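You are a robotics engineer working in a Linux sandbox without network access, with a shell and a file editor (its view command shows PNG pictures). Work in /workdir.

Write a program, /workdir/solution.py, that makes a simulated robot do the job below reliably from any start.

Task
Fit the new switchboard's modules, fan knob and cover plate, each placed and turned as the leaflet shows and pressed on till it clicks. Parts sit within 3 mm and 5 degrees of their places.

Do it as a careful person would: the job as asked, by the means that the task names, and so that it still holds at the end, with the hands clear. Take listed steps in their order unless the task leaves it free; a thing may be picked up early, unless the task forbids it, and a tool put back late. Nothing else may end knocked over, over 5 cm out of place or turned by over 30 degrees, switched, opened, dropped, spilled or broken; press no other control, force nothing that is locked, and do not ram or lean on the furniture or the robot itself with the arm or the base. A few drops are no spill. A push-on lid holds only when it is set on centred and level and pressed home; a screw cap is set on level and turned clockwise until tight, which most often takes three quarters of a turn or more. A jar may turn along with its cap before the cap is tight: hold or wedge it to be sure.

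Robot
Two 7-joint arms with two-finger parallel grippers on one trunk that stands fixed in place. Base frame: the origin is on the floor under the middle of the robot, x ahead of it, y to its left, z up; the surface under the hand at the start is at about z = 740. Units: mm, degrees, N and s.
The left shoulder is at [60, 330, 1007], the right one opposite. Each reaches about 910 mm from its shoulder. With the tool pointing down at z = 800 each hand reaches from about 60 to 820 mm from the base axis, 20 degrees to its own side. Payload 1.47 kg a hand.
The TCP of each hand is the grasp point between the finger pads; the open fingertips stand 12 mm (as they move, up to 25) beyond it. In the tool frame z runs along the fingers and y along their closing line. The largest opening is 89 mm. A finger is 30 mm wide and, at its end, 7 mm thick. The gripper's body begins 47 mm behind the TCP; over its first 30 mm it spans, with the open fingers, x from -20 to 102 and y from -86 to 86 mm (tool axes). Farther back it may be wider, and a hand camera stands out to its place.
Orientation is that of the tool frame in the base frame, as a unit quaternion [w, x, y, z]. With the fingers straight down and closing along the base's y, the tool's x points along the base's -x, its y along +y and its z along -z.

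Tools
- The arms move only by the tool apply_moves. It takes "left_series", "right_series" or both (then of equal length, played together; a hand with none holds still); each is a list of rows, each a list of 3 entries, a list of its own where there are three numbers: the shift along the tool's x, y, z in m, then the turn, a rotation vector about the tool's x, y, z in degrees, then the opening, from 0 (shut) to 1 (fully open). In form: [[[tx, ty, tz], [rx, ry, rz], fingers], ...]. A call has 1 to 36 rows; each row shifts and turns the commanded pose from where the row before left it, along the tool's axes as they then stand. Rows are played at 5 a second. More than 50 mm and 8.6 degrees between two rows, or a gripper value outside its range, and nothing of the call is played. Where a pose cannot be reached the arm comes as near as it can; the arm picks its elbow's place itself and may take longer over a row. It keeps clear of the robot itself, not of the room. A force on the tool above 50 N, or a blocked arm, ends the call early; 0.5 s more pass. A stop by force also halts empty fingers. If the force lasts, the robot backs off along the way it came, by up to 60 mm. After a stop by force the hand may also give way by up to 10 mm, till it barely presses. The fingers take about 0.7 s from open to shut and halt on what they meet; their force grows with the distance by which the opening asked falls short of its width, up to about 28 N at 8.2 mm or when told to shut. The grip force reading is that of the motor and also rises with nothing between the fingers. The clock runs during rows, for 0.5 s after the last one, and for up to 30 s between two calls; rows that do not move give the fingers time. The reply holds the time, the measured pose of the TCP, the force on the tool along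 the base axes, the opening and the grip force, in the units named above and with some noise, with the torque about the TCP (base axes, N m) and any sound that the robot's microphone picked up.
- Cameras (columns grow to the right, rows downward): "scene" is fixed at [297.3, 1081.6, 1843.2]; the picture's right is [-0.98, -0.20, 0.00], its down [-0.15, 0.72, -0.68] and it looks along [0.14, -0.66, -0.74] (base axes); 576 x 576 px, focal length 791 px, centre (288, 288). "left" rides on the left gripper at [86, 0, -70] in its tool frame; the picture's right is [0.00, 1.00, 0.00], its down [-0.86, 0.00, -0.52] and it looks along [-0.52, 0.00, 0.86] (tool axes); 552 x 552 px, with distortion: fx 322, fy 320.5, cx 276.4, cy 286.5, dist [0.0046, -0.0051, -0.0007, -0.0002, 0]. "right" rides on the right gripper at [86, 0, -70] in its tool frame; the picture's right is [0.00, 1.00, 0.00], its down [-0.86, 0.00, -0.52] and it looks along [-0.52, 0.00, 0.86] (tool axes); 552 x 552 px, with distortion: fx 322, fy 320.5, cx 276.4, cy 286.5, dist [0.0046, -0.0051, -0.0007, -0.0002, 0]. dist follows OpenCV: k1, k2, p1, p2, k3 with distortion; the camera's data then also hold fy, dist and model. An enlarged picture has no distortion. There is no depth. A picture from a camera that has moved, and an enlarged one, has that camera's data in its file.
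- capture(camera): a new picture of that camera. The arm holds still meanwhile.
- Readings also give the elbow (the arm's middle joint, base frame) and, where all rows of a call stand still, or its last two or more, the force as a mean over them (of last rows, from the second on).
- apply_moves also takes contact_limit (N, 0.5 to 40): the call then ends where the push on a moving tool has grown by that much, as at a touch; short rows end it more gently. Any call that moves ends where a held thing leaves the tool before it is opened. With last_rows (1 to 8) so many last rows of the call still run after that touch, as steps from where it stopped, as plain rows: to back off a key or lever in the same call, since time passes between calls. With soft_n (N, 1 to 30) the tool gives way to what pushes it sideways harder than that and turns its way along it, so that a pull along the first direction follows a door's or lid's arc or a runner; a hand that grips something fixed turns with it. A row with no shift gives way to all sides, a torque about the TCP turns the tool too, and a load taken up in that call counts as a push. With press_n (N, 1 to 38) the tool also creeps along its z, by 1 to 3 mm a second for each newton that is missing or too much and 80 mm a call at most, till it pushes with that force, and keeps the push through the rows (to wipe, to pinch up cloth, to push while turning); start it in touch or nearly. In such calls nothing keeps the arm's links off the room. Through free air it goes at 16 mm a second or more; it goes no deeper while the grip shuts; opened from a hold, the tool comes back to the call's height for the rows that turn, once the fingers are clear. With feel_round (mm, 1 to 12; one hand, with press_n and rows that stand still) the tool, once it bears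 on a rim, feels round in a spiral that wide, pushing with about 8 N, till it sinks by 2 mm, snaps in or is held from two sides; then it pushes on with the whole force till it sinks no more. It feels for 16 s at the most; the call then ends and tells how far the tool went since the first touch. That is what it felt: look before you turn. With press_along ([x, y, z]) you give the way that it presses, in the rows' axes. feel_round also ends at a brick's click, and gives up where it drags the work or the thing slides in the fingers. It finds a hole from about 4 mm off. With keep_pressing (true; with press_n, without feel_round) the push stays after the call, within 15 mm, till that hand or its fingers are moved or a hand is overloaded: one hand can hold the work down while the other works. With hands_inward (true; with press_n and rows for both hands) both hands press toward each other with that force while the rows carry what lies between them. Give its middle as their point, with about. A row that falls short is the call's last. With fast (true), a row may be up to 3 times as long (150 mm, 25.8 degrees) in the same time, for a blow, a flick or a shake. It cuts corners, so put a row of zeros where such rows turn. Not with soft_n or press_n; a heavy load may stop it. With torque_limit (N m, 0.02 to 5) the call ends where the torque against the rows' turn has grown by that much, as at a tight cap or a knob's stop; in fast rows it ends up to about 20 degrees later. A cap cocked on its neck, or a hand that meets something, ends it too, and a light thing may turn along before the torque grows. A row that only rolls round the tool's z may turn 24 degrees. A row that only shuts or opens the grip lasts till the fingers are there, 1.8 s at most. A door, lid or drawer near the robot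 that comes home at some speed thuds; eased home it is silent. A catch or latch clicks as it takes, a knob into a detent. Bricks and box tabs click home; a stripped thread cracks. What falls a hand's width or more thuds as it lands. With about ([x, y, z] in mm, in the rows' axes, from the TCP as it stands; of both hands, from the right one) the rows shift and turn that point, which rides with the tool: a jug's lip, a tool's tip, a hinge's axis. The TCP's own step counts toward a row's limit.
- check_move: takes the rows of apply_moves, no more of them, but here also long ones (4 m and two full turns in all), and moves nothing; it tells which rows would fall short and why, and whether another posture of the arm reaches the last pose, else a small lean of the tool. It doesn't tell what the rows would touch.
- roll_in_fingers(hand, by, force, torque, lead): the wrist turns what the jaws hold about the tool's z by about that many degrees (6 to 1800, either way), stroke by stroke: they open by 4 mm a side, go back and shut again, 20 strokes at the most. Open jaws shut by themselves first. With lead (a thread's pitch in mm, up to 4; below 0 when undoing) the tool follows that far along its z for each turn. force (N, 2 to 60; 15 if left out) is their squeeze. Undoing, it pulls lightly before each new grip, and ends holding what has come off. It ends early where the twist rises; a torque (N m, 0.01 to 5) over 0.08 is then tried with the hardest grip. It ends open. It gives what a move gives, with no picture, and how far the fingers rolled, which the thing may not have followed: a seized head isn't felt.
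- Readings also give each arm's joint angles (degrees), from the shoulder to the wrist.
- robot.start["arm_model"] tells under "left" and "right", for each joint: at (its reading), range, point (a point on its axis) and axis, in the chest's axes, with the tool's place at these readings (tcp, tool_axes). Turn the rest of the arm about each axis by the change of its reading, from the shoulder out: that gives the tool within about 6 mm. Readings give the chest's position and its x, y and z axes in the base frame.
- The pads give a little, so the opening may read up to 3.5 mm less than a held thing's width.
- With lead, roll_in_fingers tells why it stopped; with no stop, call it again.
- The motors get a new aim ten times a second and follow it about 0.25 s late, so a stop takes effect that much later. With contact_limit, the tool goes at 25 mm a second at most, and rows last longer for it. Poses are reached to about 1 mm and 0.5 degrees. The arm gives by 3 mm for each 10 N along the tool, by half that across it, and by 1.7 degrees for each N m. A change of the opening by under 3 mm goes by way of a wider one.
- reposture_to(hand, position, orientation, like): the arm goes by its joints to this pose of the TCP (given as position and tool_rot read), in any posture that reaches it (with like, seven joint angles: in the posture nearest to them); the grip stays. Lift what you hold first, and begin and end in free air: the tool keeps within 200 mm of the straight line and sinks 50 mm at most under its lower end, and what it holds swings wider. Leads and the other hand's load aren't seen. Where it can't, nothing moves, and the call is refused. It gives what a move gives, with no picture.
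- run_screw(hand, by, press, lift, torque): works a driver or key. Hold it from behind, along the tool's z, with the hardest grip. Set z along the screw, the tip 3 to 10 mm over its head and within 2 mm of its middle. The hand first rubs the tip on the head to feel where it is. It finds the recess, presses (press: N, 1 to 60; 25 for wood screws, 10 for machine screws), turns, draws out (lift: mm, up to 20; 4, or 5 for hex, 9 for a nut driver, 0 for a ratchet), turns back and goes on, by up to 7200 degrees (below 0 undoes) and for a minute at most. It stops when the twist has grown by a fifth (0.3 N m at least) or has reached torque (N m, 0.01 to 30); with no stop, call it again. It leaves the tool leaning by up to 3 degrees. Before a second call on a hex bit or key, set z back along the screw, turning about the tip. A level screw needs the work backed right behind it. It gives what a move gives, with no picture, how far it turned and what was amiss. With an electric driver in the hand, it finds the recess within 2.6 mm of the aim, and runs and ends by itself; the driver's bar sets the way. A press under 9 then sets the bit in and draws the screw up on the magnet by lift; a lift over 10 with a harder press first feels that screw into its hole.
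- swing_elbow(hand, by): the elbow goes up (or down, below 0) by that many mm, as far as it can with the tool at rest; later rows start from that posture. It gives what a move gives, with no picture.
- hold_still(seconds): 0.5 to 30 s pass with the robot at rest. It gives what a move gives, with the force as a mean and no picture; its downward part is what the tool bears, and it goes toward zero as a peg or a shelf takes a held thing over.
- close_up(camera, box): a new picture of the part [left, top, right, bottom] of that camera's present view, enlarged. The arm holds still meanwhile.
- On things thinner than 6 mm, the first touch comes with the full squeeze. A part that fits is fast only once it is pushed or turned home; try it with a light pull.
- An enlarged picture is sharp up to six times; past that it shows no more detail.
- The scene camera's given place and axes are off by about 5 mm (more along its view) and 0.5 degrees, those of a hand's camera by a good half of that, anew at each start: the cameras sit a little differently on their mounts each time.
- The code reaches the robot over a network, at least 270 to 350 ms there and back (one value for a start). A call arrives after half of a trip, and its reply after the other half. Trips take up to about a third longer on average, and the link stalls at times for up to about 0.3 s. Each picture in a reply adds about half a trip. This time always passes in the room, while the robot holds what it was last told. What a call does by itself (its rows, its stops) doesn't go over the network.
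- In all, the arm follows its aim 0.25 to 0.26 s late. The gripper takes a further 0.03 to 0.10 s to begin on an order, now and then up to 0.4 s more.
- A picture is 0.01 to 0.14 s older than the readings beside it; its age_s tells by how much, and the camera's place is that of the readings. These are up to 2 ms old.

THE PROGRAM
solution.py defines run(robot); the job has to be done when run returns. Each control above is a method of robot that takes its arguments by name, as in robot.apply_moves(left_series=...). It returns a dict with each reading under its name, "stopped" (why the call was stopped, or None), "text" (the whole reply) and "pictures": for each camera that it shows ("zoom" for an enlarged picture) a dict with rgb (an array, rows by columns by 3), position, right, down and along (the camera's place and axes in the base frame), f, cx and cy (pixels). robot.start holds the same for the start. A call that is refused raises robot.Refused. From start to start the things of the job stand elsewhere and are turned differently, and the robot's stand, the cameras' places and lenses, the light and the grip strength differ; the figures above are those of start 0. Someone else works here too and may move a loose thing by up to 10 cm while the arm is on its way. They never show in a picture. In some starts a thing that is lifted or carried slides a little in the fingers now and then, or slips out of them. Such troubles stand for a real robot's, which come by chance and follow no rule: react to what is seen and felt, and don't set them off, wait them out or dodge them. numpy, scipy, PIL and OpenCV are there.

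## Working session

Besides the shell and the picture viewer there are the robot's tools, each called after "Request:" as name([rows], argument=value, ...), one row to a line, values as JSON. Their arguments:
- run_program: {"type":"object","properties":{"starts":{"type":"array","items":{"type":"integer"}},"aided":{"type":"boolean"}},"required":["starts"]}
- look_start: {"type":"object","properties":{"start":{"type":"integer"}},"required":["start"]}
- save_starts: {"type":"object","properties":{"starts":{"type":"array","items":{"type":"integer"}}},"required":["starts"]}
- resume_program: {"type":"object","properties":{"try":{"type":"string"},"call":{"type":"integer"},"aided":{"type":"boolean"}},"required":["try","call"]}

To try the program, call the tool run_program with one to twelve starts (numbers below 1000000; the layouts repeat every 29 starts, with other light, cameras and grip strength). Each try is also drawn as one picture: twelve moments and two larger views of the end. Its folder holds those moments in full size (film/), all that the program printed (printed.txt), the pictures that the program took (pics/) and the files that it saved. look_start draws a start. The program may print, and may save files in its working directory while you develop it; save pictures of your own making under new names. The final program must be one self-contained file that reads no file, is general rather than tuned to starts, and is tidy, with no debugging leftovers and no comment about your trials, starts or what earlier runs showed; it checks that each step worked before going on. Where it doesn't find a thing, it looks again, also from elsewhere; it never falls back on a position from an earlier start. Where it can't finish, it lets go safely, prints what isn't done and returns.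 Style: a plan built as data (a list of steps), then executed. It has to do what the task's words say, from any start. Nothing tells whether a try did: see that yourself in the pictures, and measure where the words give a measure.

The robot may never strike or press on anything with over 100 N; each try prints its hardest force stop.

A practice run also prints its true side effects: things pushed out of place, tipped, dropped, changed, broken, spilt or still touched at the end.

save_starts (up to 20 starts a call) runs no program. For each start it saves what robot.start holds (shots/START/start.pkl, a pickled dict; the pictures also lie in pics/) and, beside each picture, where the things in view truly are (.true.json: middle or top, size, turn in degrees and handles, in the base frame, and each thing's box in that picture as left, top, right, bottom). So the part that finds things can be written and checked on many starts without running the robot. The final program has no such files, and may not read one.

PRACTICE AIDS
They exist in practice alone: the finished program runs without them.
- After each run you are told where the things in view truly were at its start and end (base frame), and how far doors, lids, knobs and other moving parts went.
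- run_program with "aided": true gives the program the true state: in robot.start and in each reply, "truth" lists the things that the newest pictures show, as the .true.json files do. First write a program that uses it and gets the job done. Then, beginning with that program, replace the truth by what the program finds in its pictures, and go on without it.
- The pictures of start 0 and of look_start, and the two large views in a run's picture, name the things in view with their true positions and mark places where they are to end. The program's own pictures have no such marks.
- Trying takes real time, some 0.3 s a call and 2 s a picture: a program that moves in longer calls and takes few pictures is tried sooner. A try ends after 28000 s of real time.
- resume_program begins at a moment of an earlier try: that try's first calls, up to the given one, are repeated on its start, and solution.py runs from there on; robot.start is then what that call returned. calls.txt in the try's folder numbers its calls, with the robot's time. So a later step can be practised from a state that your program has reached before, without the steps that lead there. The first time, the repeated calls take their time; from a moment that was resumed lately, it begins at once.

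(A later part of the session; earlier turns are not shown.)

View /workdir/tmp/sc0.png

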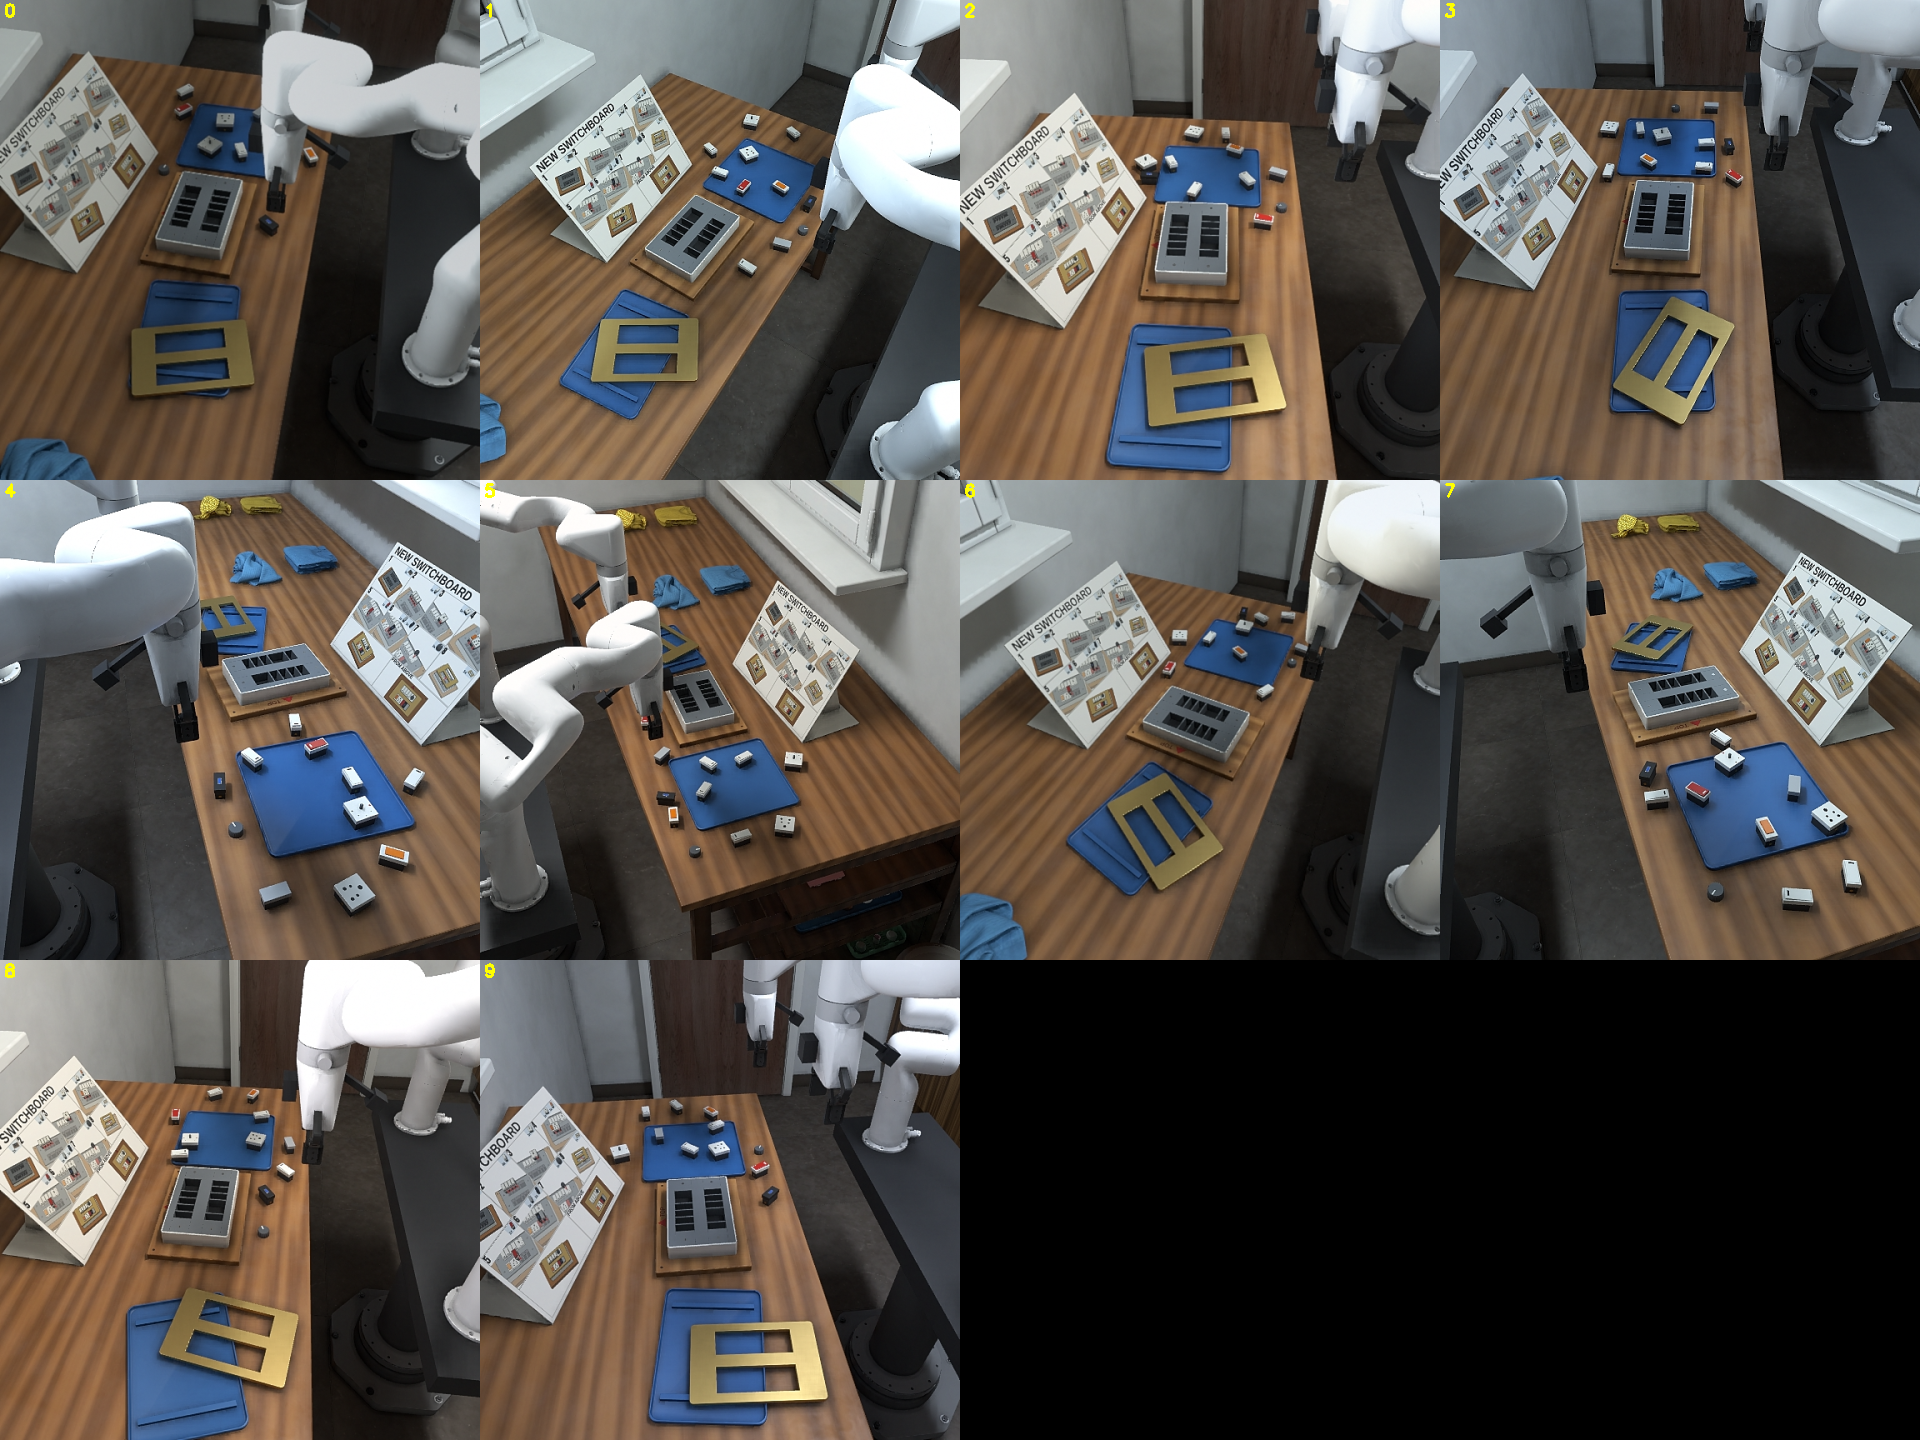

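View /workdir/tmp/sc1.png

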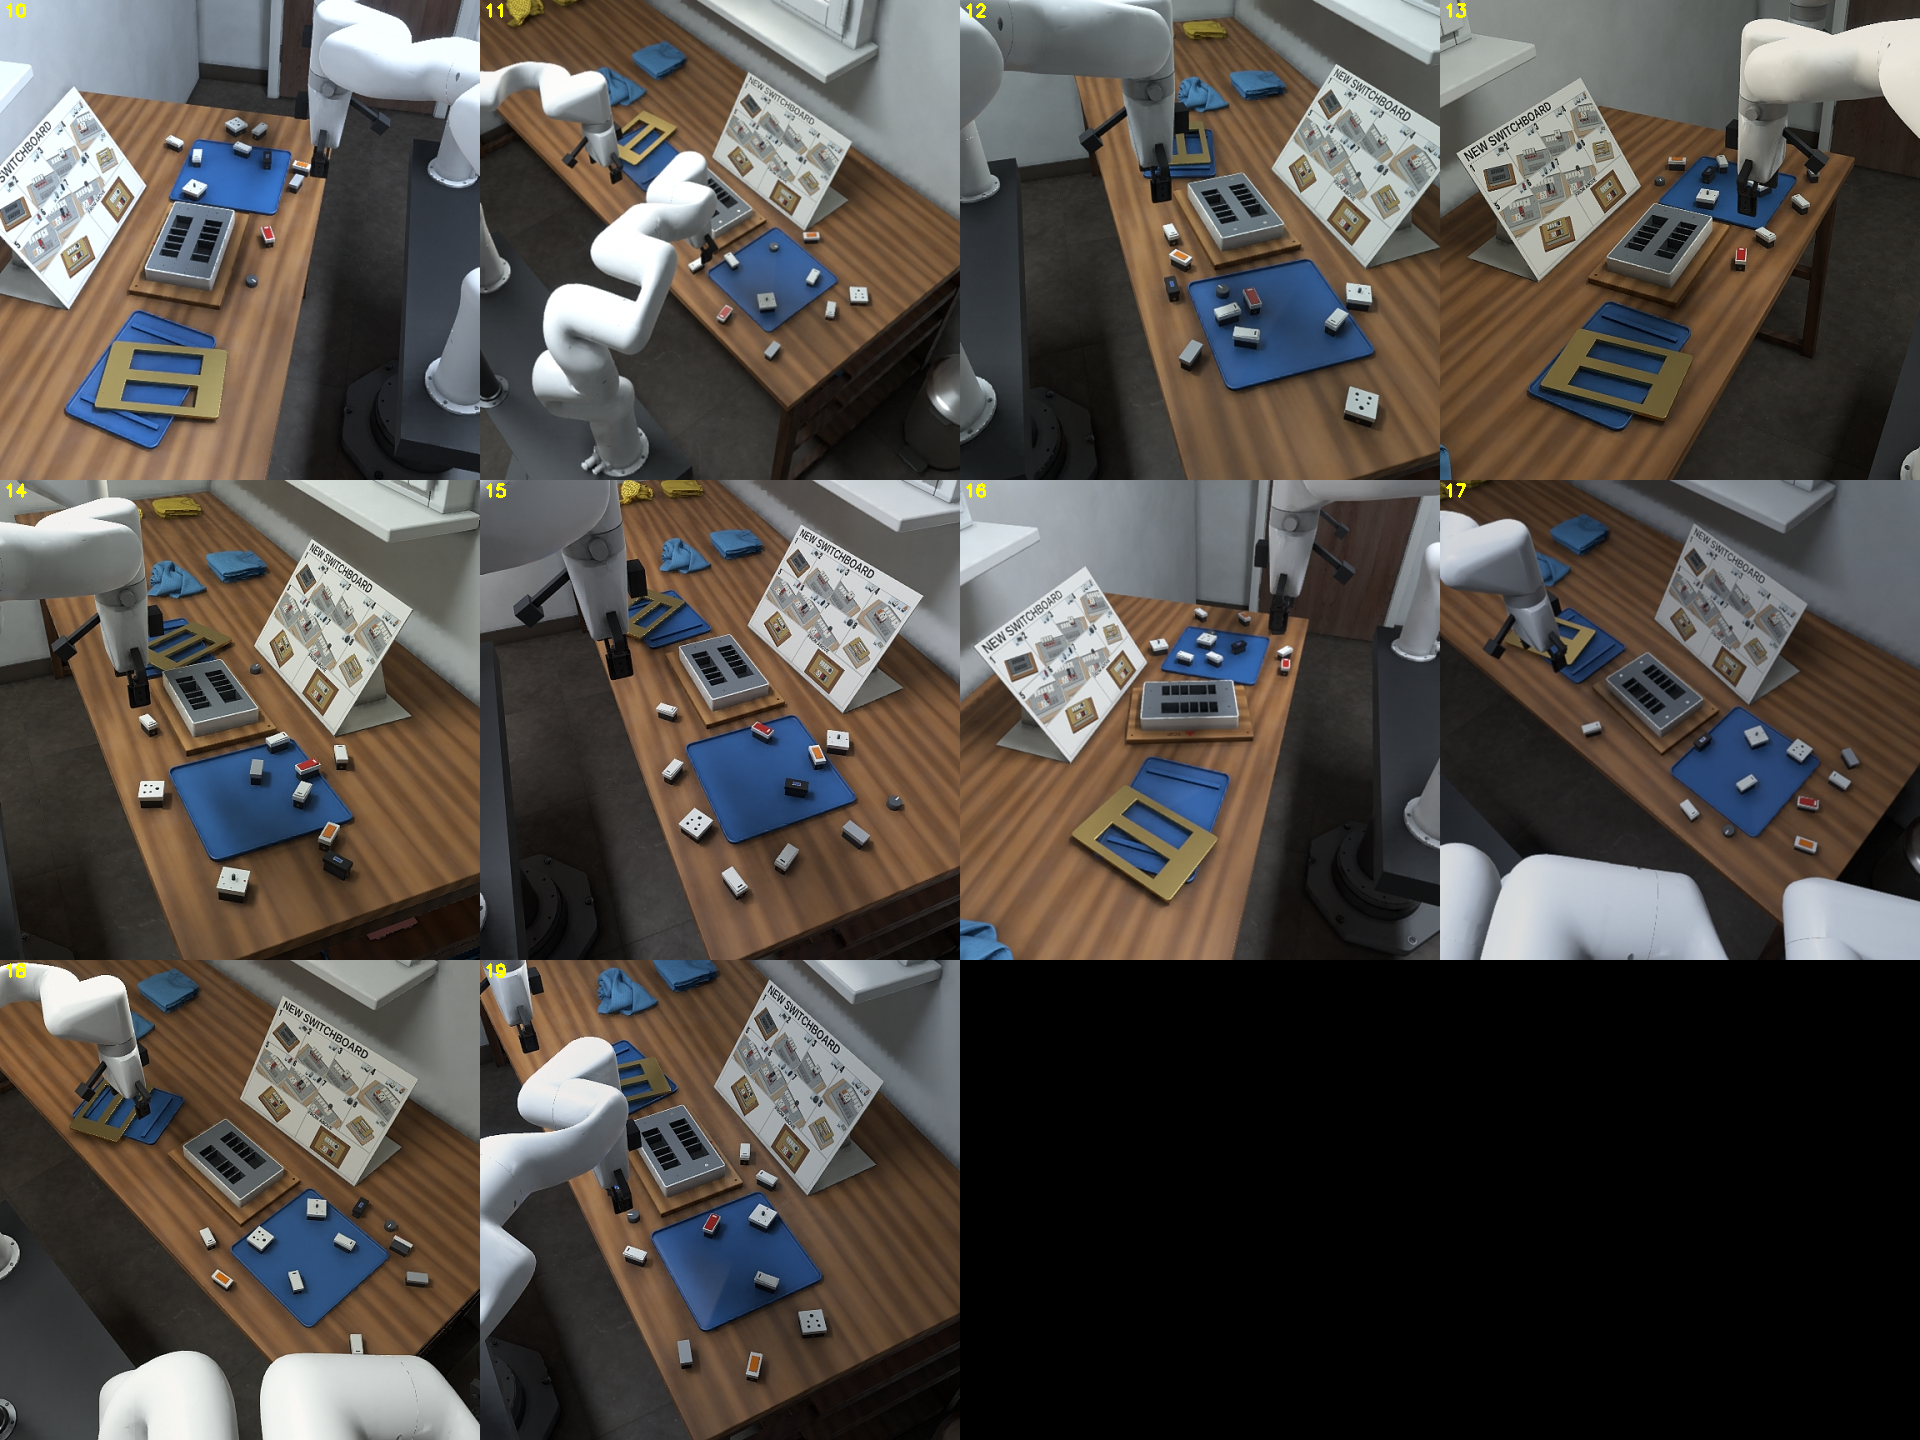

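View /workdir/tmp/sc2.png

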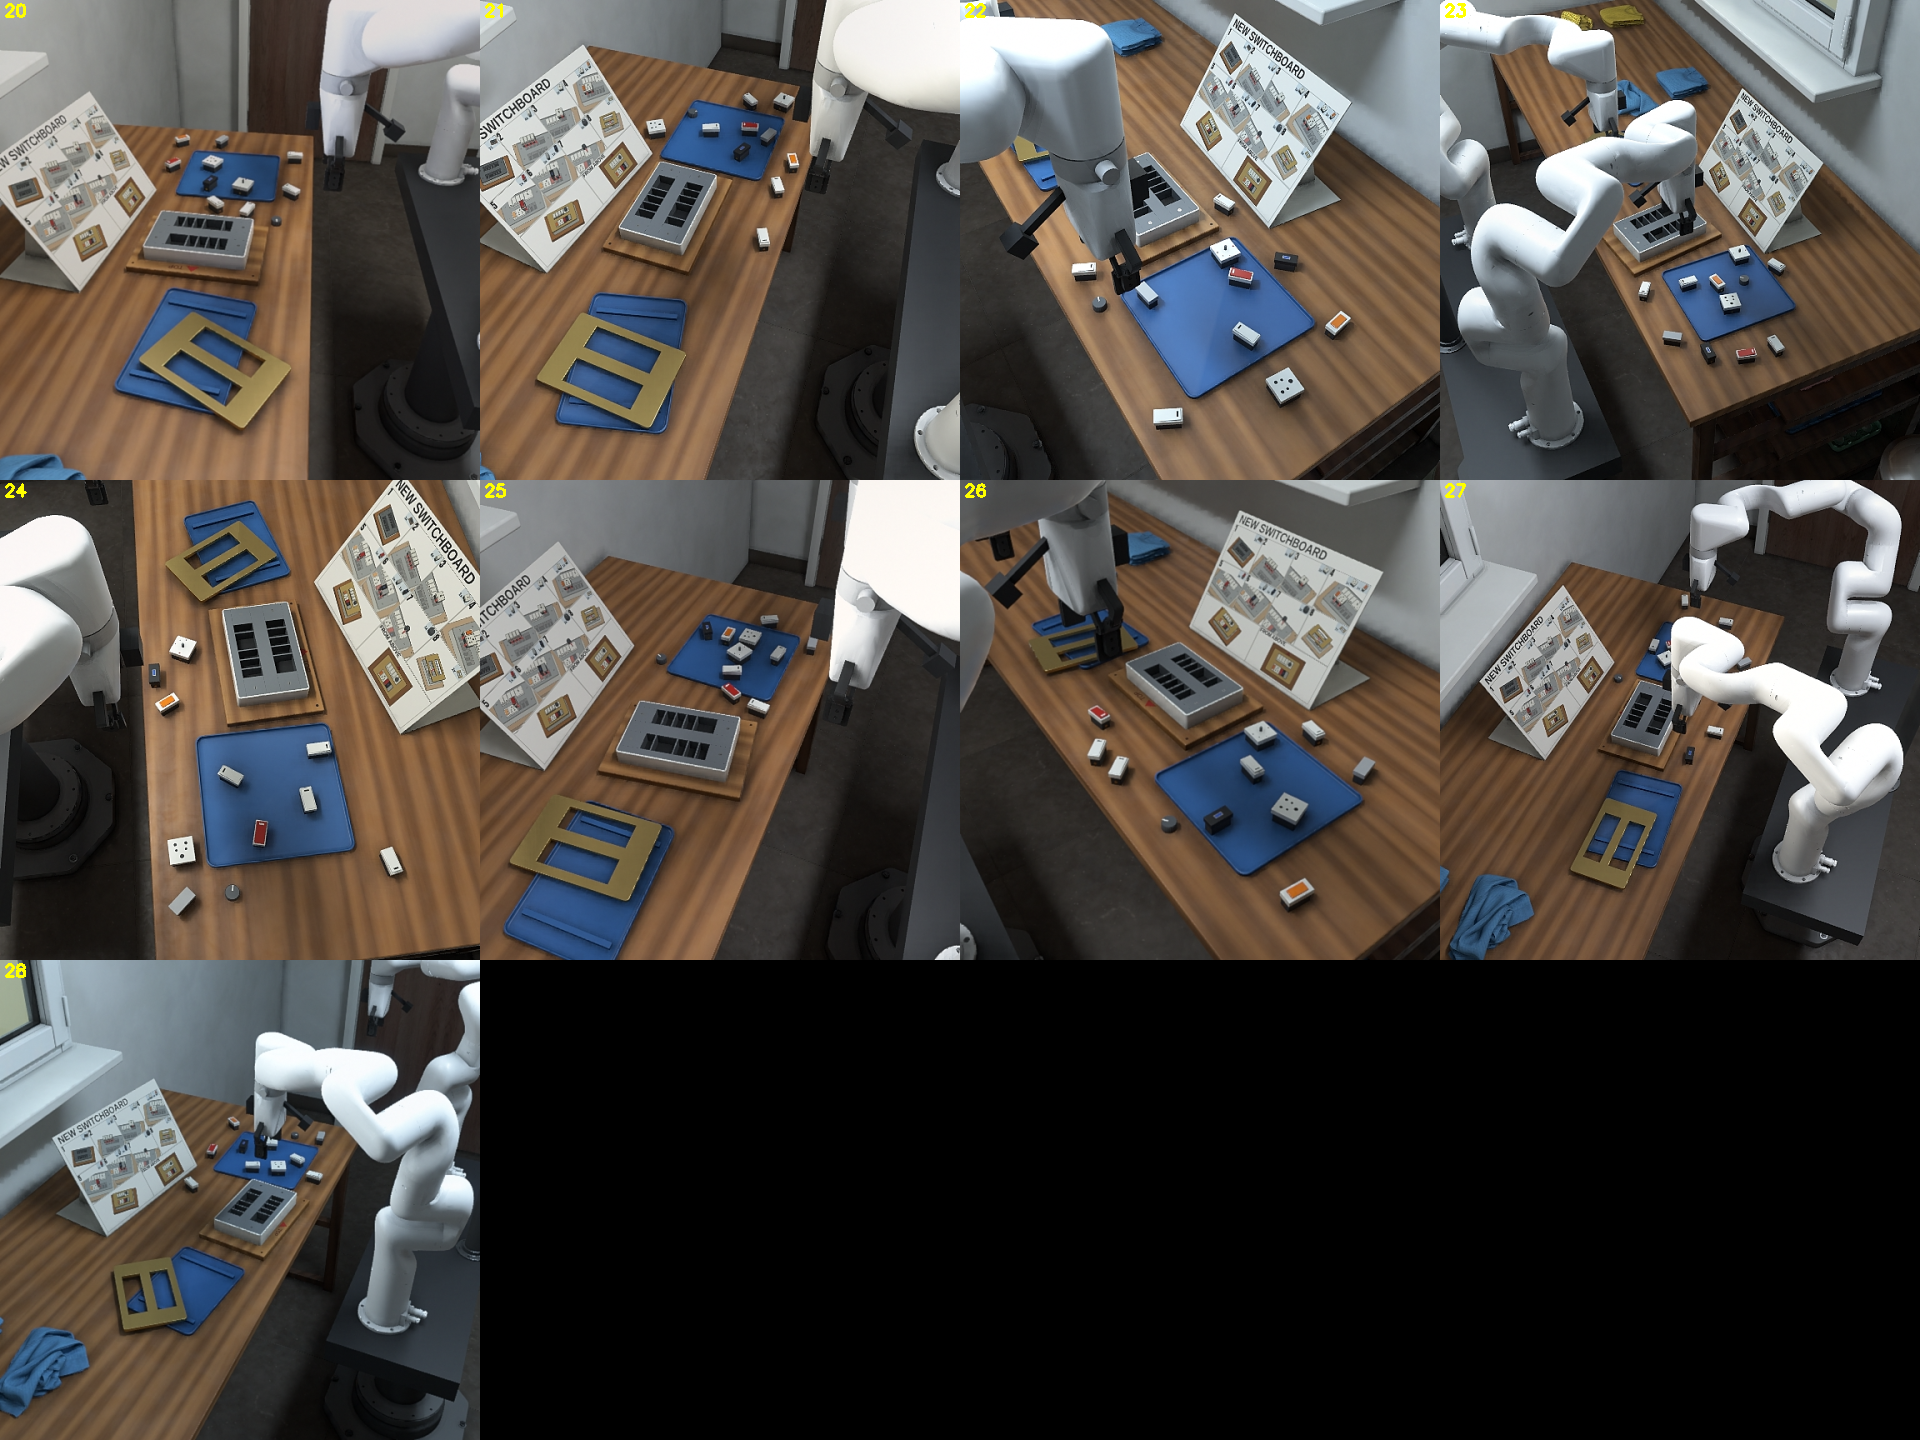

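```bash
cd /workdir; cat > base.py <<'E'
import numpy as np, cv2, pickle, math
from scipy.spatial.transform import Rotation as Rot
def quat_R(q): return Rot.from_quat([q[1],q[2],q[3],q[0]]).as_matrix()
def R_quat(R):
    x,y,z,w=Rot.from_matrix(R).as_quat(); return [float(w),float(x),float(y),float(z)]
DOWN=np.diag([-1.,1,-1])
def Rz(a): return Rot.from_euler('z',a,degrees=True).as_matrix()
def Ry(a): return Rot.from_euler('y',a,degrees=True).as_matrix()
def Rx(a): return Rot.from_euler('x',a,degrees=True).as_matrix()
class Arm:
    def __init__(s,robot,side):
        s.r=robot; s.side=side; st=robot.start
        s.p=np.array(st[side+'_position'],float); s.R=quat_R(st[side+'_tool_rot']); s.g=min(1,st[side+'_finger_gap']/88.7); s.last=st
    def rows(s,p,R,g=None,step=45,ang=8):
        g=s.g if g is None else g
        p=np.array(p,float); rv=Rot.from_matrix(s.R.T@R).as_rotvec(degrees=True)
        n=max(1,math.ceil(np.linalg.norm(p-s.p)/step),math.ceil(np.linalg.norm(rv)/ang))
        out=[];Rc=s.R; d=(p-s.p)/n; dR=Rot.from_rotvec(rv/n,degrees=True).as_matrix()
        for i in range(n):
            out.append([(Rc.T@d/1000).tolist(),(rv/n).tolist(),float(g)]); Rc=Rc@dR
        return out
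    def go(s,p,R=None,g=None,step=45,ang=8,**kw):
        R=s.R if R is None else R
        rows=s.rows(p,R,g,step,ang)
        for i in range(0,len(rows),36):
            r=s.r.apply_moves(**{s.side+'_series':rows[i:i+36]},**kw); s.last=r
            if r['stopped']: break
        if g is not None: s.g=g
        if r['stopped']:
            print('STOP',r['stopped']); s.p=np.array(r[s.side+'_position']); s.R=quat_R(r[s.side+'_tool_rot'])
        else: s.p=np.array(p,float); s.R=R
        return r
def save(name,pic):
    cv2.imwrite(name+'.png',pic['rgb'][:,:,::-1]); pickle.dump(pic,open(name+'.pkl','wb'))
E
cat base.py > solution.py; cat >> solution.py <<'E'
def run(robot):
    print(robot.start.get('truth'))
    L=Arm(robot,'left'); R=Arm(robot,'right')
    r=R.go([440,-330,1050]); print(r['text']); print(list(r['pictures']))
    r=L.go([620,100,1000],Ry(-28)@DOWN); print(r['text'])
    r=robot.capture(camera='left'); print(r['text']); save('leaf',r['pictures']['left'])
    for i,(x,y) in enumerate([(x,y) for y in (110,230,350) for x in (90,210,330)]):
        r=robot.close_up(camera='left',box=[x,y-100,x+140,y+40]); save(f'z{i}',r['pictures']['zoom'])
    print(r['text']); print({k:v for k,v in r['pictures']['zoom'].items() if k!='rgb'})
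E
```

```text
(no output)
```

Request:
run_program(starts=[0], aided=true)

```text
start 0: the program ran to its end; ended at 10 s after 12 calls; force stops 0; side effects: none; picture: runs/003_start0/film.png
truly, at the start (base frame, mm): grid box middle [586.0, 72.0, 767.0], turned -91.0 degrees; rocker module middle [470.0, -213.0, 760.0], turned 107.0 degrees; rocker module middle [395.0, -403.0, 756.0], turned 128.0 degrees; rocker module middle [544.0, -173.0, 760.0], turned -155.0 degrees; rocker module middle [747.0, -398.0, 756.0], turned -40.0 degrees; regulator module middle [624.0, -177.0, 764.0], turned -26.0 degrees; indicator module middle [371.0, -194.0, 756.0], turned 30.0 degrees; socket module middle [608.0, -284.0, 759.0], turned 9.0 degrees; power module middle [729.0, -311.0, 756.0], turned 142.0 degrees; charger module middle [433.0, 59.0, 755.0], turned -126.0 degrees; blank module middle [523.0, -339.0, 759.0], turned 149.0 degrees; fan knob middle [720.0, -84.0, 747.0], turned 173.0 degrees; cover plate middle [519.0, 429.0, 756.0], turned -162.0 degrees; module tray middle [565.0, -240.0, 745.0], turned -90.0 degrees; cover tray middle [541.0, 376.0, 746.0], turned -84.0 degrees
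truly, at the end (base frame, mm): grid box middle [586.0, 72.0, 767.0], turned -91.0 degrees; rocker module middle [470.0, -213.0, 760.0], turned 107.0 degrees; rocker module middle [395.0, -403.0, 756.0], turned 128.0 degrees; rocker module middle [544.0, -173.0, 760.0], turned -155.0 degrees; rocker module middle [747.0, -398.0, 756.0], turned -40.0 degrees; regulator module middle [624.0, -177.0, 764.0], turned -26.0 degrees; indicator module middle [371.0, -194.0, 756.0], turned 30.0 degrees; socket module middle [608.0, -284.0, 759.0], turned 9.0 degrees; power module middle [729.0, -311.0, 756.0], turned 142.0 degrees; charger module middle [433.0, 59.0, 755.0], turned -126.0 degrees; blank module middle [523.0, -339.0, 759.0], turned 149.0 degrees; fan knob middle [720.0, -84.0, 747.0], turned 173.0 degrees; cover plate middle [519.0, 429.0, 756.0], turned -162.0 degrees; switchboard leaflet middle [878.0, 48.0, 873.0], turned -98.0 degrees; module tray middle [565.0, -240.0, 745.0], turned -90.0 degrees; cover tray middle [541.0, 376.0, 746.0], turned -84.0 degrees
9.0], 'size': [22.0, 45.0, 30.0], 'yaw': 149.0, 'tilt': 0, 'foot_top_z': [744.0, 773.0]}, {'name': 'fan knob', 'centre': [720.0, -84.0, 747.0], 'size': [27.0, 27.0, 15.0], 'yaw': 173.0, 'tilt': 0, 'foot_top_z': [740.0, 755.0]}, {'name': 'cover plate', 'centre': [519.0, 429.0, 756.0], 'size': [225.0, 147.0, 8.0], 'yaw': -162.0, 'tilt': 0, 'foot_top_z': [751.0, 760.0]}, {'name': 'module tray', 'centre': [565.0, -240.0, 745.0], 'size': [260.0, 270.0, 11.0], 'yaw': -90.0, 'tilt': 0, 'foot_top_z': [740.0, 751.0]}, {'name': 'cover tray', 'centre': [541.0, 376.0, 746.0], 'size': [260.0, 190.0, 12.0], 'yaw': -84.0, 'tilt': 0, 'foot_top_z': [740.0, 752.0]}]
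t: 1.8
left_position: [390.9, 247.8, 1056.1]
left_tool_rot: [0.0, 0.0, 1.0, 0.0]
left_contact_force: [-0.7, -0.1, 0.6]
left_torque: [0.03, -0.02, 0.02]
left_finger_gap: 88.7
left_finger_force: 0.0
left_joint angles: [35.3, -28.4, -16.7, 127.8, -8.0, 79.7, -158.1]
left_elbow: [-7.7, 395.6, 1288.7]
right_position: [439.4, -330.7, 1049.2]
right_tool_rot: [0.0, -0.001, 1.0, 0.002]
right_contact_force: [-0.1, 0.0, -0.1]
right_torque: [-0.01, 0.02, 0.03]
right_finger_gap: 88.7
right_finger_force: 0.1
right_joint angles: [44.6, -25.2, -36.6, 122.4, -14.8, 78.6, -166.4]
right_elbow: [19.6, -411.5, 1288.5]
right joints allow a turn about the tool's z of: [360.0, -60.0]
chest position: [0.1, 0.0, 1007.0]
chest axes: [[1.0, 0.0, 0.0], [0.0, 1.0, -0.0001], [0.0, 0.0001, 1.0]]
[]
t: 4.3
left_position: [619.6, 100.4, 999.4]
left_tool_rot: [0.243, 0.0, 0.97, -0.001]
left_contact_force: [0.1, -0.7, -0.2]
left_torque: [0.0, 0.0, 0.04]
left_finger_gap: 88.7
left_finger_force: 0.1
left_joint angles: [37.4, 8.5, -13.0, 111.2, -16.4, 35.8, -143.8]
left_elbow: [141.2, 283.7, 1285.9]
right_position: [439.8, -330.4, 1049.4]
right_tool_rot: [0.0, 0.0, 1.0, 0.0]
right_contact_force: [-0.1, -0.2, 0.5]
right_torque: [0.07, 0.01, 0.03]
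right_finger_gap: 88.7
right_finger_force: 0.0
right_joint angles: [44.6, -25.0, -36.5, 122.3, -14.9, 78.7, -166.2]
right_elbow: [22.3, -412.1, 1291.1]
left joints allow a turn about the tool's z of: [30.0, -360.0]
chest position: [0.1, -0.1, 1007.0]
chest axes: [[1.0, -0.0001, 0.0], [0.0001, 1.0, 0.0], [0.0, 0.0, 1.0]]
taken
3.92 times; it has an f, cx and cy of its own
{'position': array([ 511.3,  100. , 1020.2]), 'right': array([ 8.e-04,  1.e+00, -1.e-03]), 'down': array([5.110e-01, 5.000e-04, 8.596e-01]), 'along': array([ 0.8596, -0.0012, -0.511 ]), 'f': 1263.5, 'cx': -209.0, 'cy': 143.7, 'age_s': 0.094}
```

```bash
cd /workdir; ls runs/003_start0 runs/003_start0/*/ ; cat runs/003_start0/calls.txt
```

```text
runs/003_start0:
calls.txt
film
film.png
leaf.pkl
leaf.png
pics
printed.txt
solution.py
z0.pkl
z0.png
z1.pkl
z1.png
z2.pkl
z2.png
z3.pkl
z3.png
z4.pkl
z4.png
z5.pkl
z5.png
z6.pkl
z6.png
z7.pkl
z7.png
z8.pkl
z8.png

runs/003_start0/film/:
00_0s.png
01_0s.png
02_0s.png
03_5s.png
04_5s.png
05_5s.png
06_5s.png
07_5s.png
08_5s.png
09_10s.png
10_10s.png
11_10s.png

runs/003_start0/pics/:
000_left.json
000_left.png
000_right.json
000_right.png
000_scene.json
000_scene.png
003_left.json
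003_left.png
004_zoom.json
004_zoom.png
006_zoom.json
006_zoom.png
007_zoom.json
007_zoom.png
008_zoom.json
008_zoom.png
009_zoom.json
009_zoom.png
010_zoom.json
010_zoom.png
011_zoom.json
011_zoom.png
012_zoom.json
012_zoom.png
013_zoom.json
013_zoom.png
1 1.8 s apply_moves
2 4.3 s apply_moves
3 4.7 s capture
4 5.1 s close_up
5 5.6 s close_up
6 6.1 s close_up
7 6.6 s close_up
8 7.2 s close_up
9 7.7 s close_up
10 8.2 s close_up
11 8.7 s close_up
12 9.2 s close_up
```

View /workdir/runs/003_start0/leaf.png

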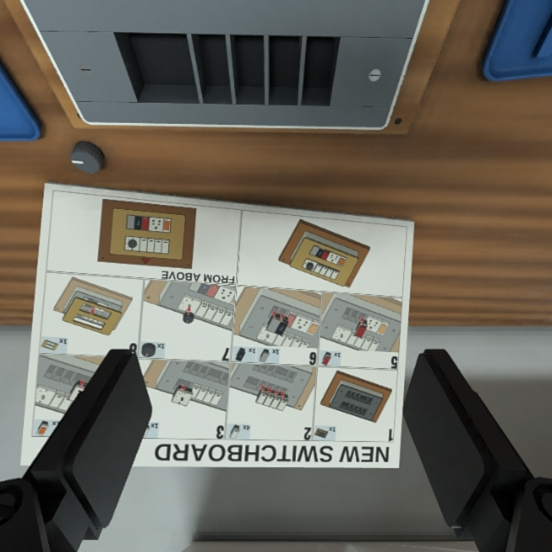

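```bash
cd /workdir; cat base.py > solution.py; cat >> solution.py <<'E'
def run(robot):
    L=Arm(robot,'left'); R=Arm(robot,'right')
    r=R.go([440,-330,1050])
    r=L.go([660,70,1060],Ry(-42)@DOWN); print(r['text'])
    r=robot.capture(camera='left'); save('leaf',r['pictures']['left'])
    i=0
    for y in range(20,380,85):
      for x in range(90,470,95):
        r=robot.close_up(camera='left',box=[x,y,x+110,y+110]); save(f'z{i}',r['pictures']['zoom']); i+=1
E
```

```text
(no output)
```

Request:
run_program(starts=[0])

```text
start 0: the program ran to its end; ended at 15 s after 23 calls; force stops 0; side effects: none; picture: runs/004_start0/film.png
truly, at the start (base frame, mm): grid box middle [586.0, 72.0, 767.0], turned -91.0 degrees; rocker module middle [470.0, -213.0, 760.0], turned 107.0 degrees; rocker module middle [395.0, -403.0, 756.0], turned 128.0 degrees; rocker module middle [544.0, -173.0, 760.0], turned -155.0 degrees; rocker module middle [747.0, -398.0, 756.0], turned -40.0 degrees; regulator module middle [624.0, -177.0, 764.0], turned -26.0 degrees; indicator module middle [371.0, -194.0, 756.0], turned 30.0 degrees; socket module middle [608.0, -284.0, 759.0], turned 9.0 degrees; power module middle [729.0, -311.0, 756.0], turned 142.0 degrees; charger module middle [433.0, 59.0, 755.0], turned -126.0 degrees; blank module middle [523.0, -339.0, 759.0], turned 149.0 degrees; fan knob middle [720.0, -84.0, 747.0], turned 173.0 degrees; cover plate middle [519.0, 429.0, 756.0], turned -162.0 degrees; module tray middle [565.0, -240.0, 745.0], turned -90.0 degrees; cover tray middle [541.0, 376.0, 746.0], turned -84.0 degrees
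truly, at the end (base frame, mm): grid box middle [586.0, 72.0, 767.0], turned -91.0 degrees; rocker module middle [470.0, -213.0, 760.0], turned 107.0 degrees; rocker module middle [395.0, -403.0, 756.0], turned 128.0 degrees; rocker module middle [544.0, -173.0, 760.0], turned -155.0 degrees; rocker module middle [747.0, -398.0, 756.0], turned -40.0 degrees; regulator module middle [624.0, -177.0, 764.0], turned -26.0 degrees; indicator module middle [371.0, -194.0, 756.0], turned 30.0 degrees; socket module middle [608.0, -284.0, 759.0], turned 9.0 degrees; power module middle [729.0, -311.0, 756.0], turned 142.0 degrees; charger module middle [433.0, 59.0, 755.0], turned -126.0 degrees; blank module middle [523.0, -339.0, 759.0], turned 149.0 degrees; fan knob middle [720.0, -84.0, 747.0], turned 173.0 degrees; cover plate middle [519.0, 429.0, 756.0], turned -162.0 degrees; switchboard leaflet middle [878.0, 48.0, 873.0], turned -98.0 degrees; module tray middle [565.0, -240.0, 745.0], turned -90.0 degrees
t: 4.2
left_position: [661.1, 67.8, 1061.0]
left_tool_rot: [0.358, 0.001, 0.934, -0.001]
left_contact_force: [0.2, -0.7, 0.1]
left_torque: [0.0, 0.02, 0.04]
left_finger_gap: 88.7
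left_finger_force: 0.1
left_joint angles: [36.6, 10.7, -10.6, 104.5, -31.8, 30.3, -130.7]
left_elbow: [149.2, 276.7, 1281.9]
right_position: [439.7, -330.2, 1049.4]
right_tool_rot: [0.0, 0.0, 1.0, 0.0]
right_contact_force: [-0.1, -0.1, 0.5]
right_torque: [0.06, 0.01, 0.03]
right_finger_gap: 88.7
right_finger_force: 0.0
right_joint angles: [44.6, -25.1, -36.5, 122.3, -14.9, 78.6, -166.2]
right_elbow: [22.3, -412.1, 1291.1]
left joints allow a turn about the tool's z of: [40.0, -360.0]
chest position: [0.1, -0.1, 1007.0]
chest axes: [[1.0, -0.0001, 0.0], [0.0001, 1.0, -0.0001], [0.0, 0.0001, 1.0]]
```

```bash
cd /workdir; cat > stitch.py <<'E'
import pickle,cv2,numpy as np,glob,sys
d=sys.argv[1]
P=pickle.load(open(d+'/leaf.pkl','rb'))
S=5; W=552*S
M=np.zeros((W,W,3),np.uint8)
for f in glob.glob(d+'/z*.pkl'):
    z=pickle.load(open(f,'rb'))
    F=P['f']*S
    k=F/z['f']
    A=np.array([[k,0,W/2-k*z['cx']],[0,k,W/2-k*z['cy']]])
    im=cv2.warpAffine(z['rgb'][:,:,::-1],A,(W,W),flags=cv2.INTER_CUBIC); m=cv2.warpAffine(np.ones((552,552),np.uint8),A,(W,W),flags=0); m=cv2.erode(m,np.ones((5,5)))
    M[m>0]=im[m>0]
M=M[::-1,::-1]
ys,xs=np.nonzero(M.sum(2))
cv2.imwrite('tmp/leaf.png',M[ys.min():ys.max(),xs.min():xs.max()])
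E
python3 stitch.py runs/004_start0
```

```text
(no output)
```

View /workdir/tmp/leaf.png

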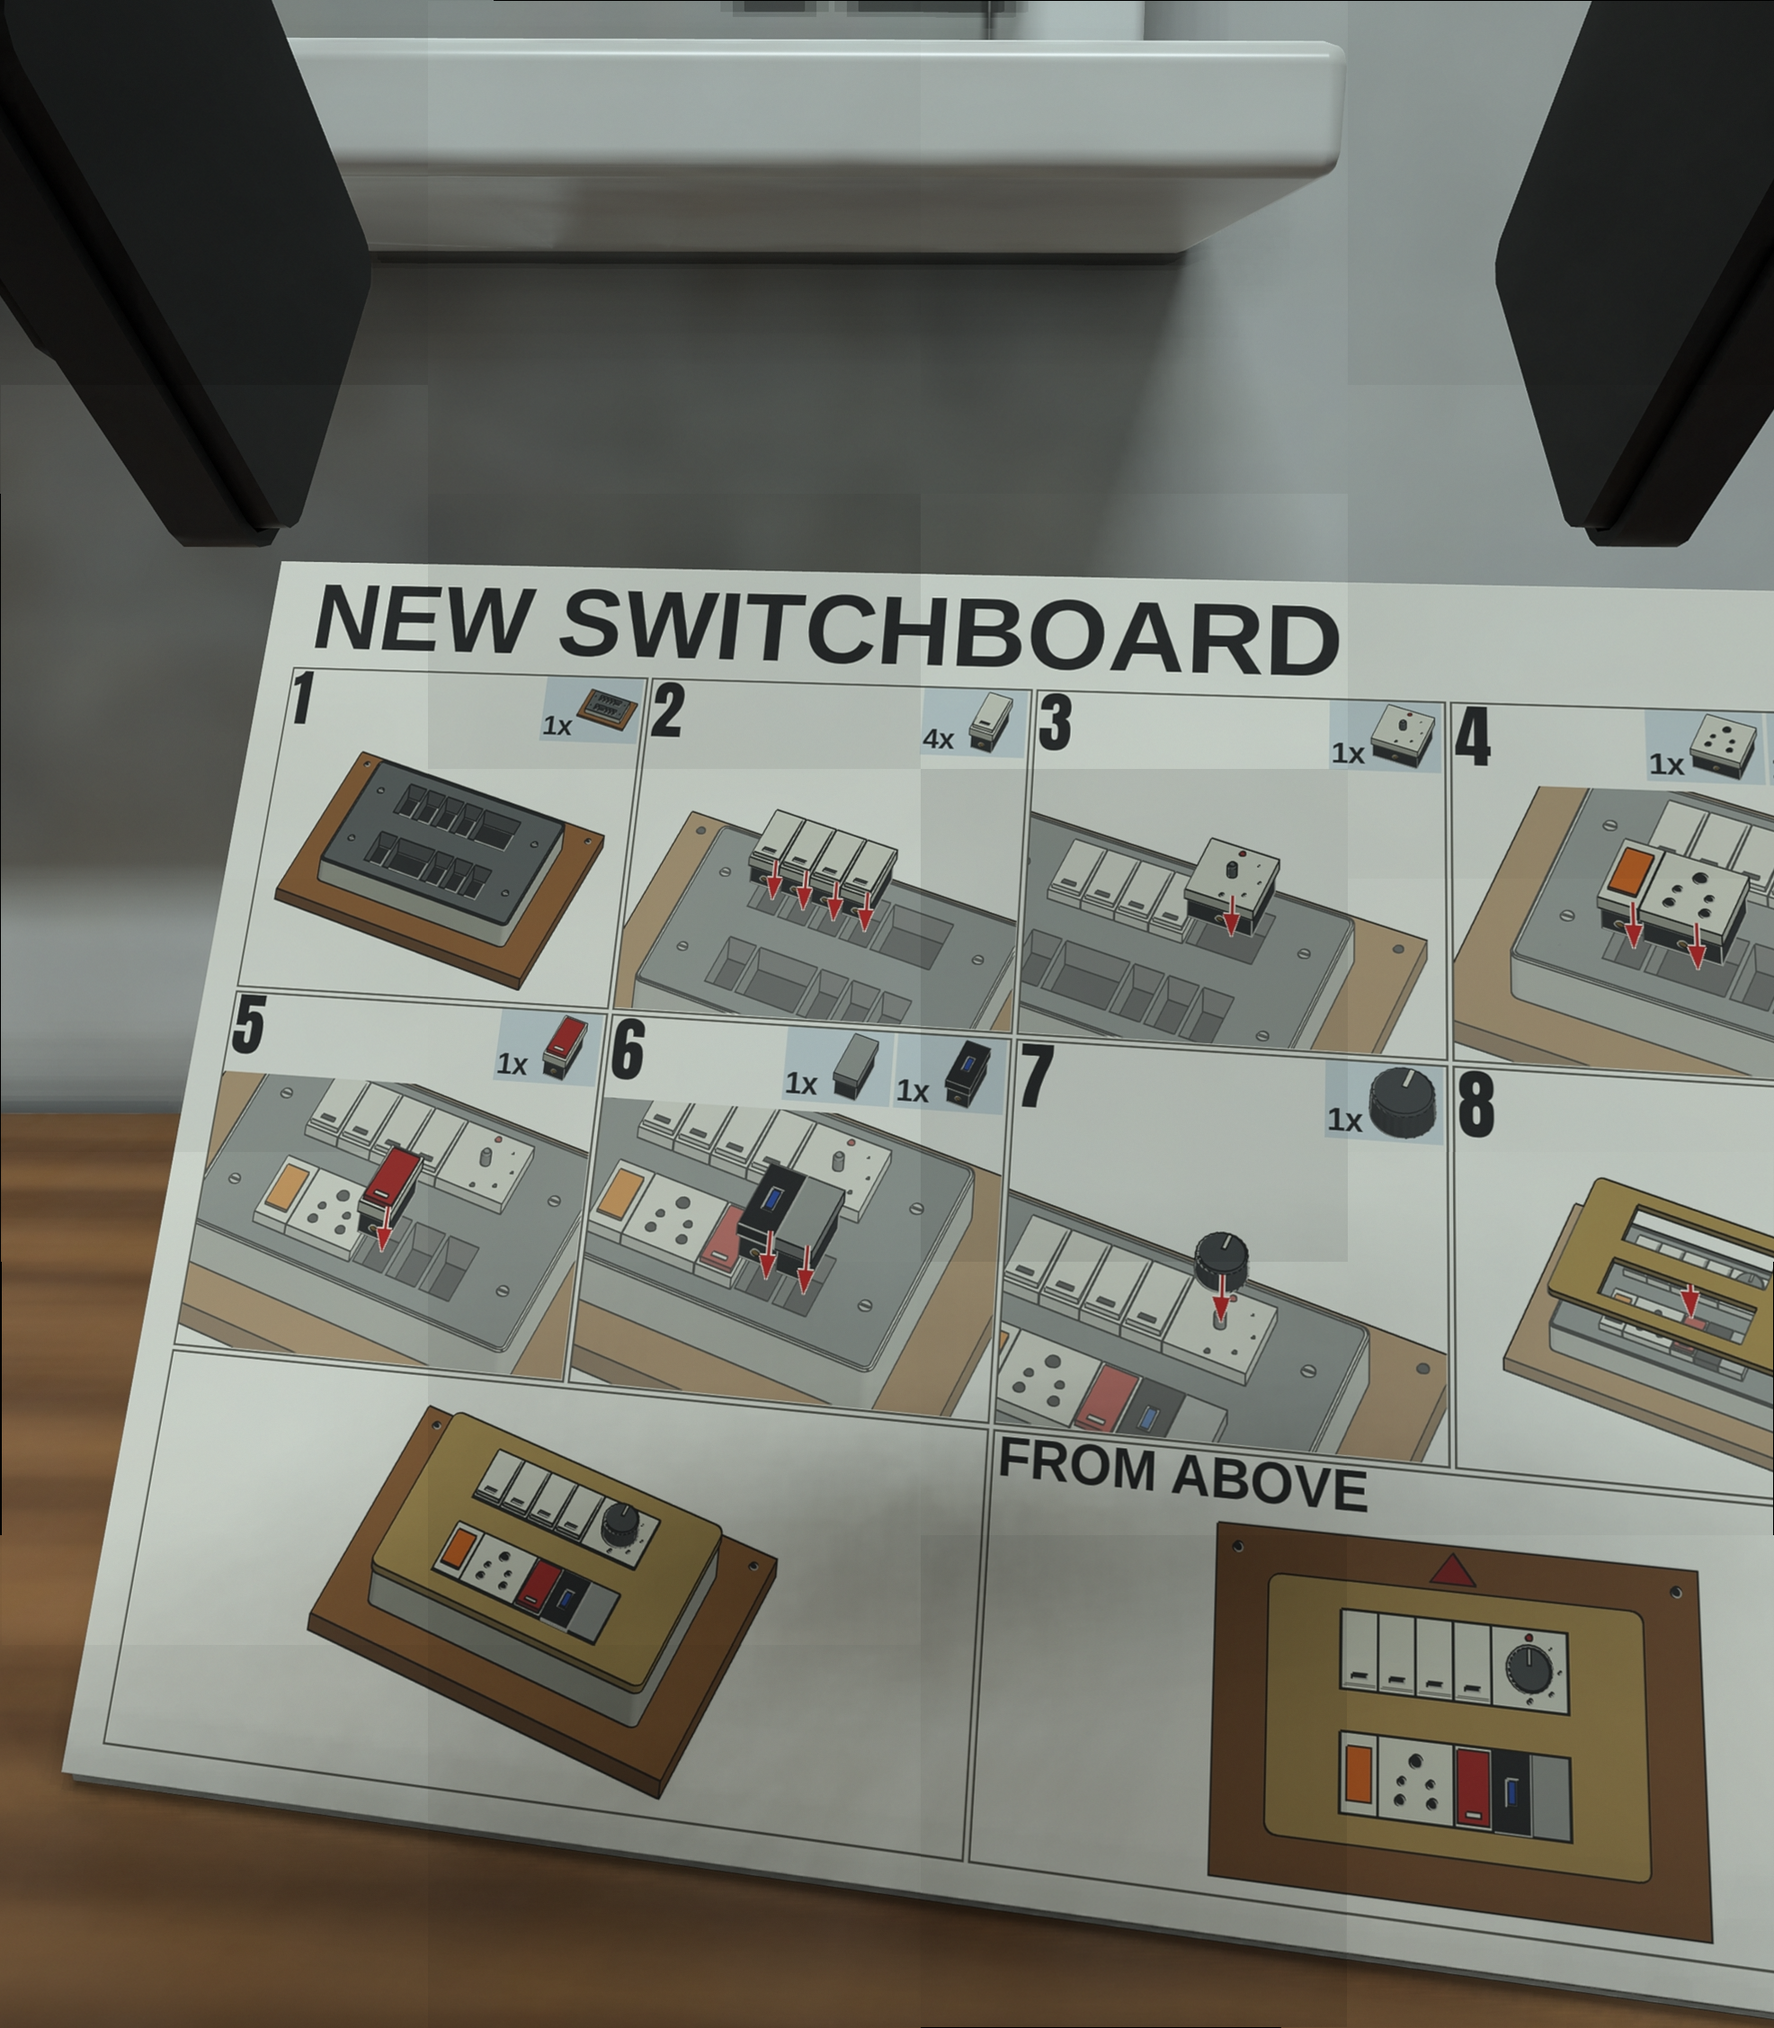

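```bash
cd /workdir; cat >> base.py <<'E'
def project(pic,P):
    d=np.atleast_2d(np.array(P,float))-pic['position']
    z=d@pic['along']; x=d@pic['right']/z; y=d@pic['down']/z
    if 'dist' in pic:
        k1,k2,p1,p2,k3=pic['dist']; r2=x*x+y*y; s=1+k1*r2+k2*r2**2+k3*r2**3
        x,y=x*s+2*p1*x*y+p2*(r2+2*x*x),y*s+p1*(r2+2*y*y)+2*p2*x*y
    return np.stack([pic['cx']+pic['f']*x,pic['cy']+pic.get('fy',pic['f'])*y],1)
def zoom(robot,cam,pic,P,half,name):
    u,v=project(pic,P)[0]; 
    u=min(max(u,half),552-half); v=min(max(v,half),552-half)
    r=robot.close_up(camera=cam,box=[float(u-half),float(v-half),float(u+half),float(v+half)]); save(name,r['pictures']['zoom'])
E
cat base.py > solution.py; cat >> solution.py <<'E'
def run(robot):
    L=Arm(robot,'left'); R=Arm(robot,'right')
    T=robot.start['truth']
    def th(n): return [t for t in T if t['name'].startswith(n)][0]
    L.go([400,400,1050])
    b=np.array(th('grid')['centre'])
    R.go([b[0]+20,b[1],1000],Ry(15)@DOWN)
    p=robot.capture(camera='right')['pictures']['right']; save('box',p)
    for i,(dx,dy) in enumerate([(-35,-45),(-35,45),(35,-45),(35,45)]): zoom(robot,'right',p,b+[dx,dy,27],75,f'box{i}')
    for n in ['rocker','regulator','indicator','socket','power','charger','blank','fan']:
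        c=np.array(th(n)['centre'])
        R.go([c[0]-10,c[1],860],DOWN)
        p=robot.capture(camera='right')['pictures']['right']
        zoom(robot,'right',p,c,60,n)
    c=np.array(th('cover plate')['centre'])
    R.go([450,-330,1000])
    L.go([c[0],c[1],900]); save('cover',robot.capture(camera='left')['pictures']['left'])
E
```

```text
(no output)
```

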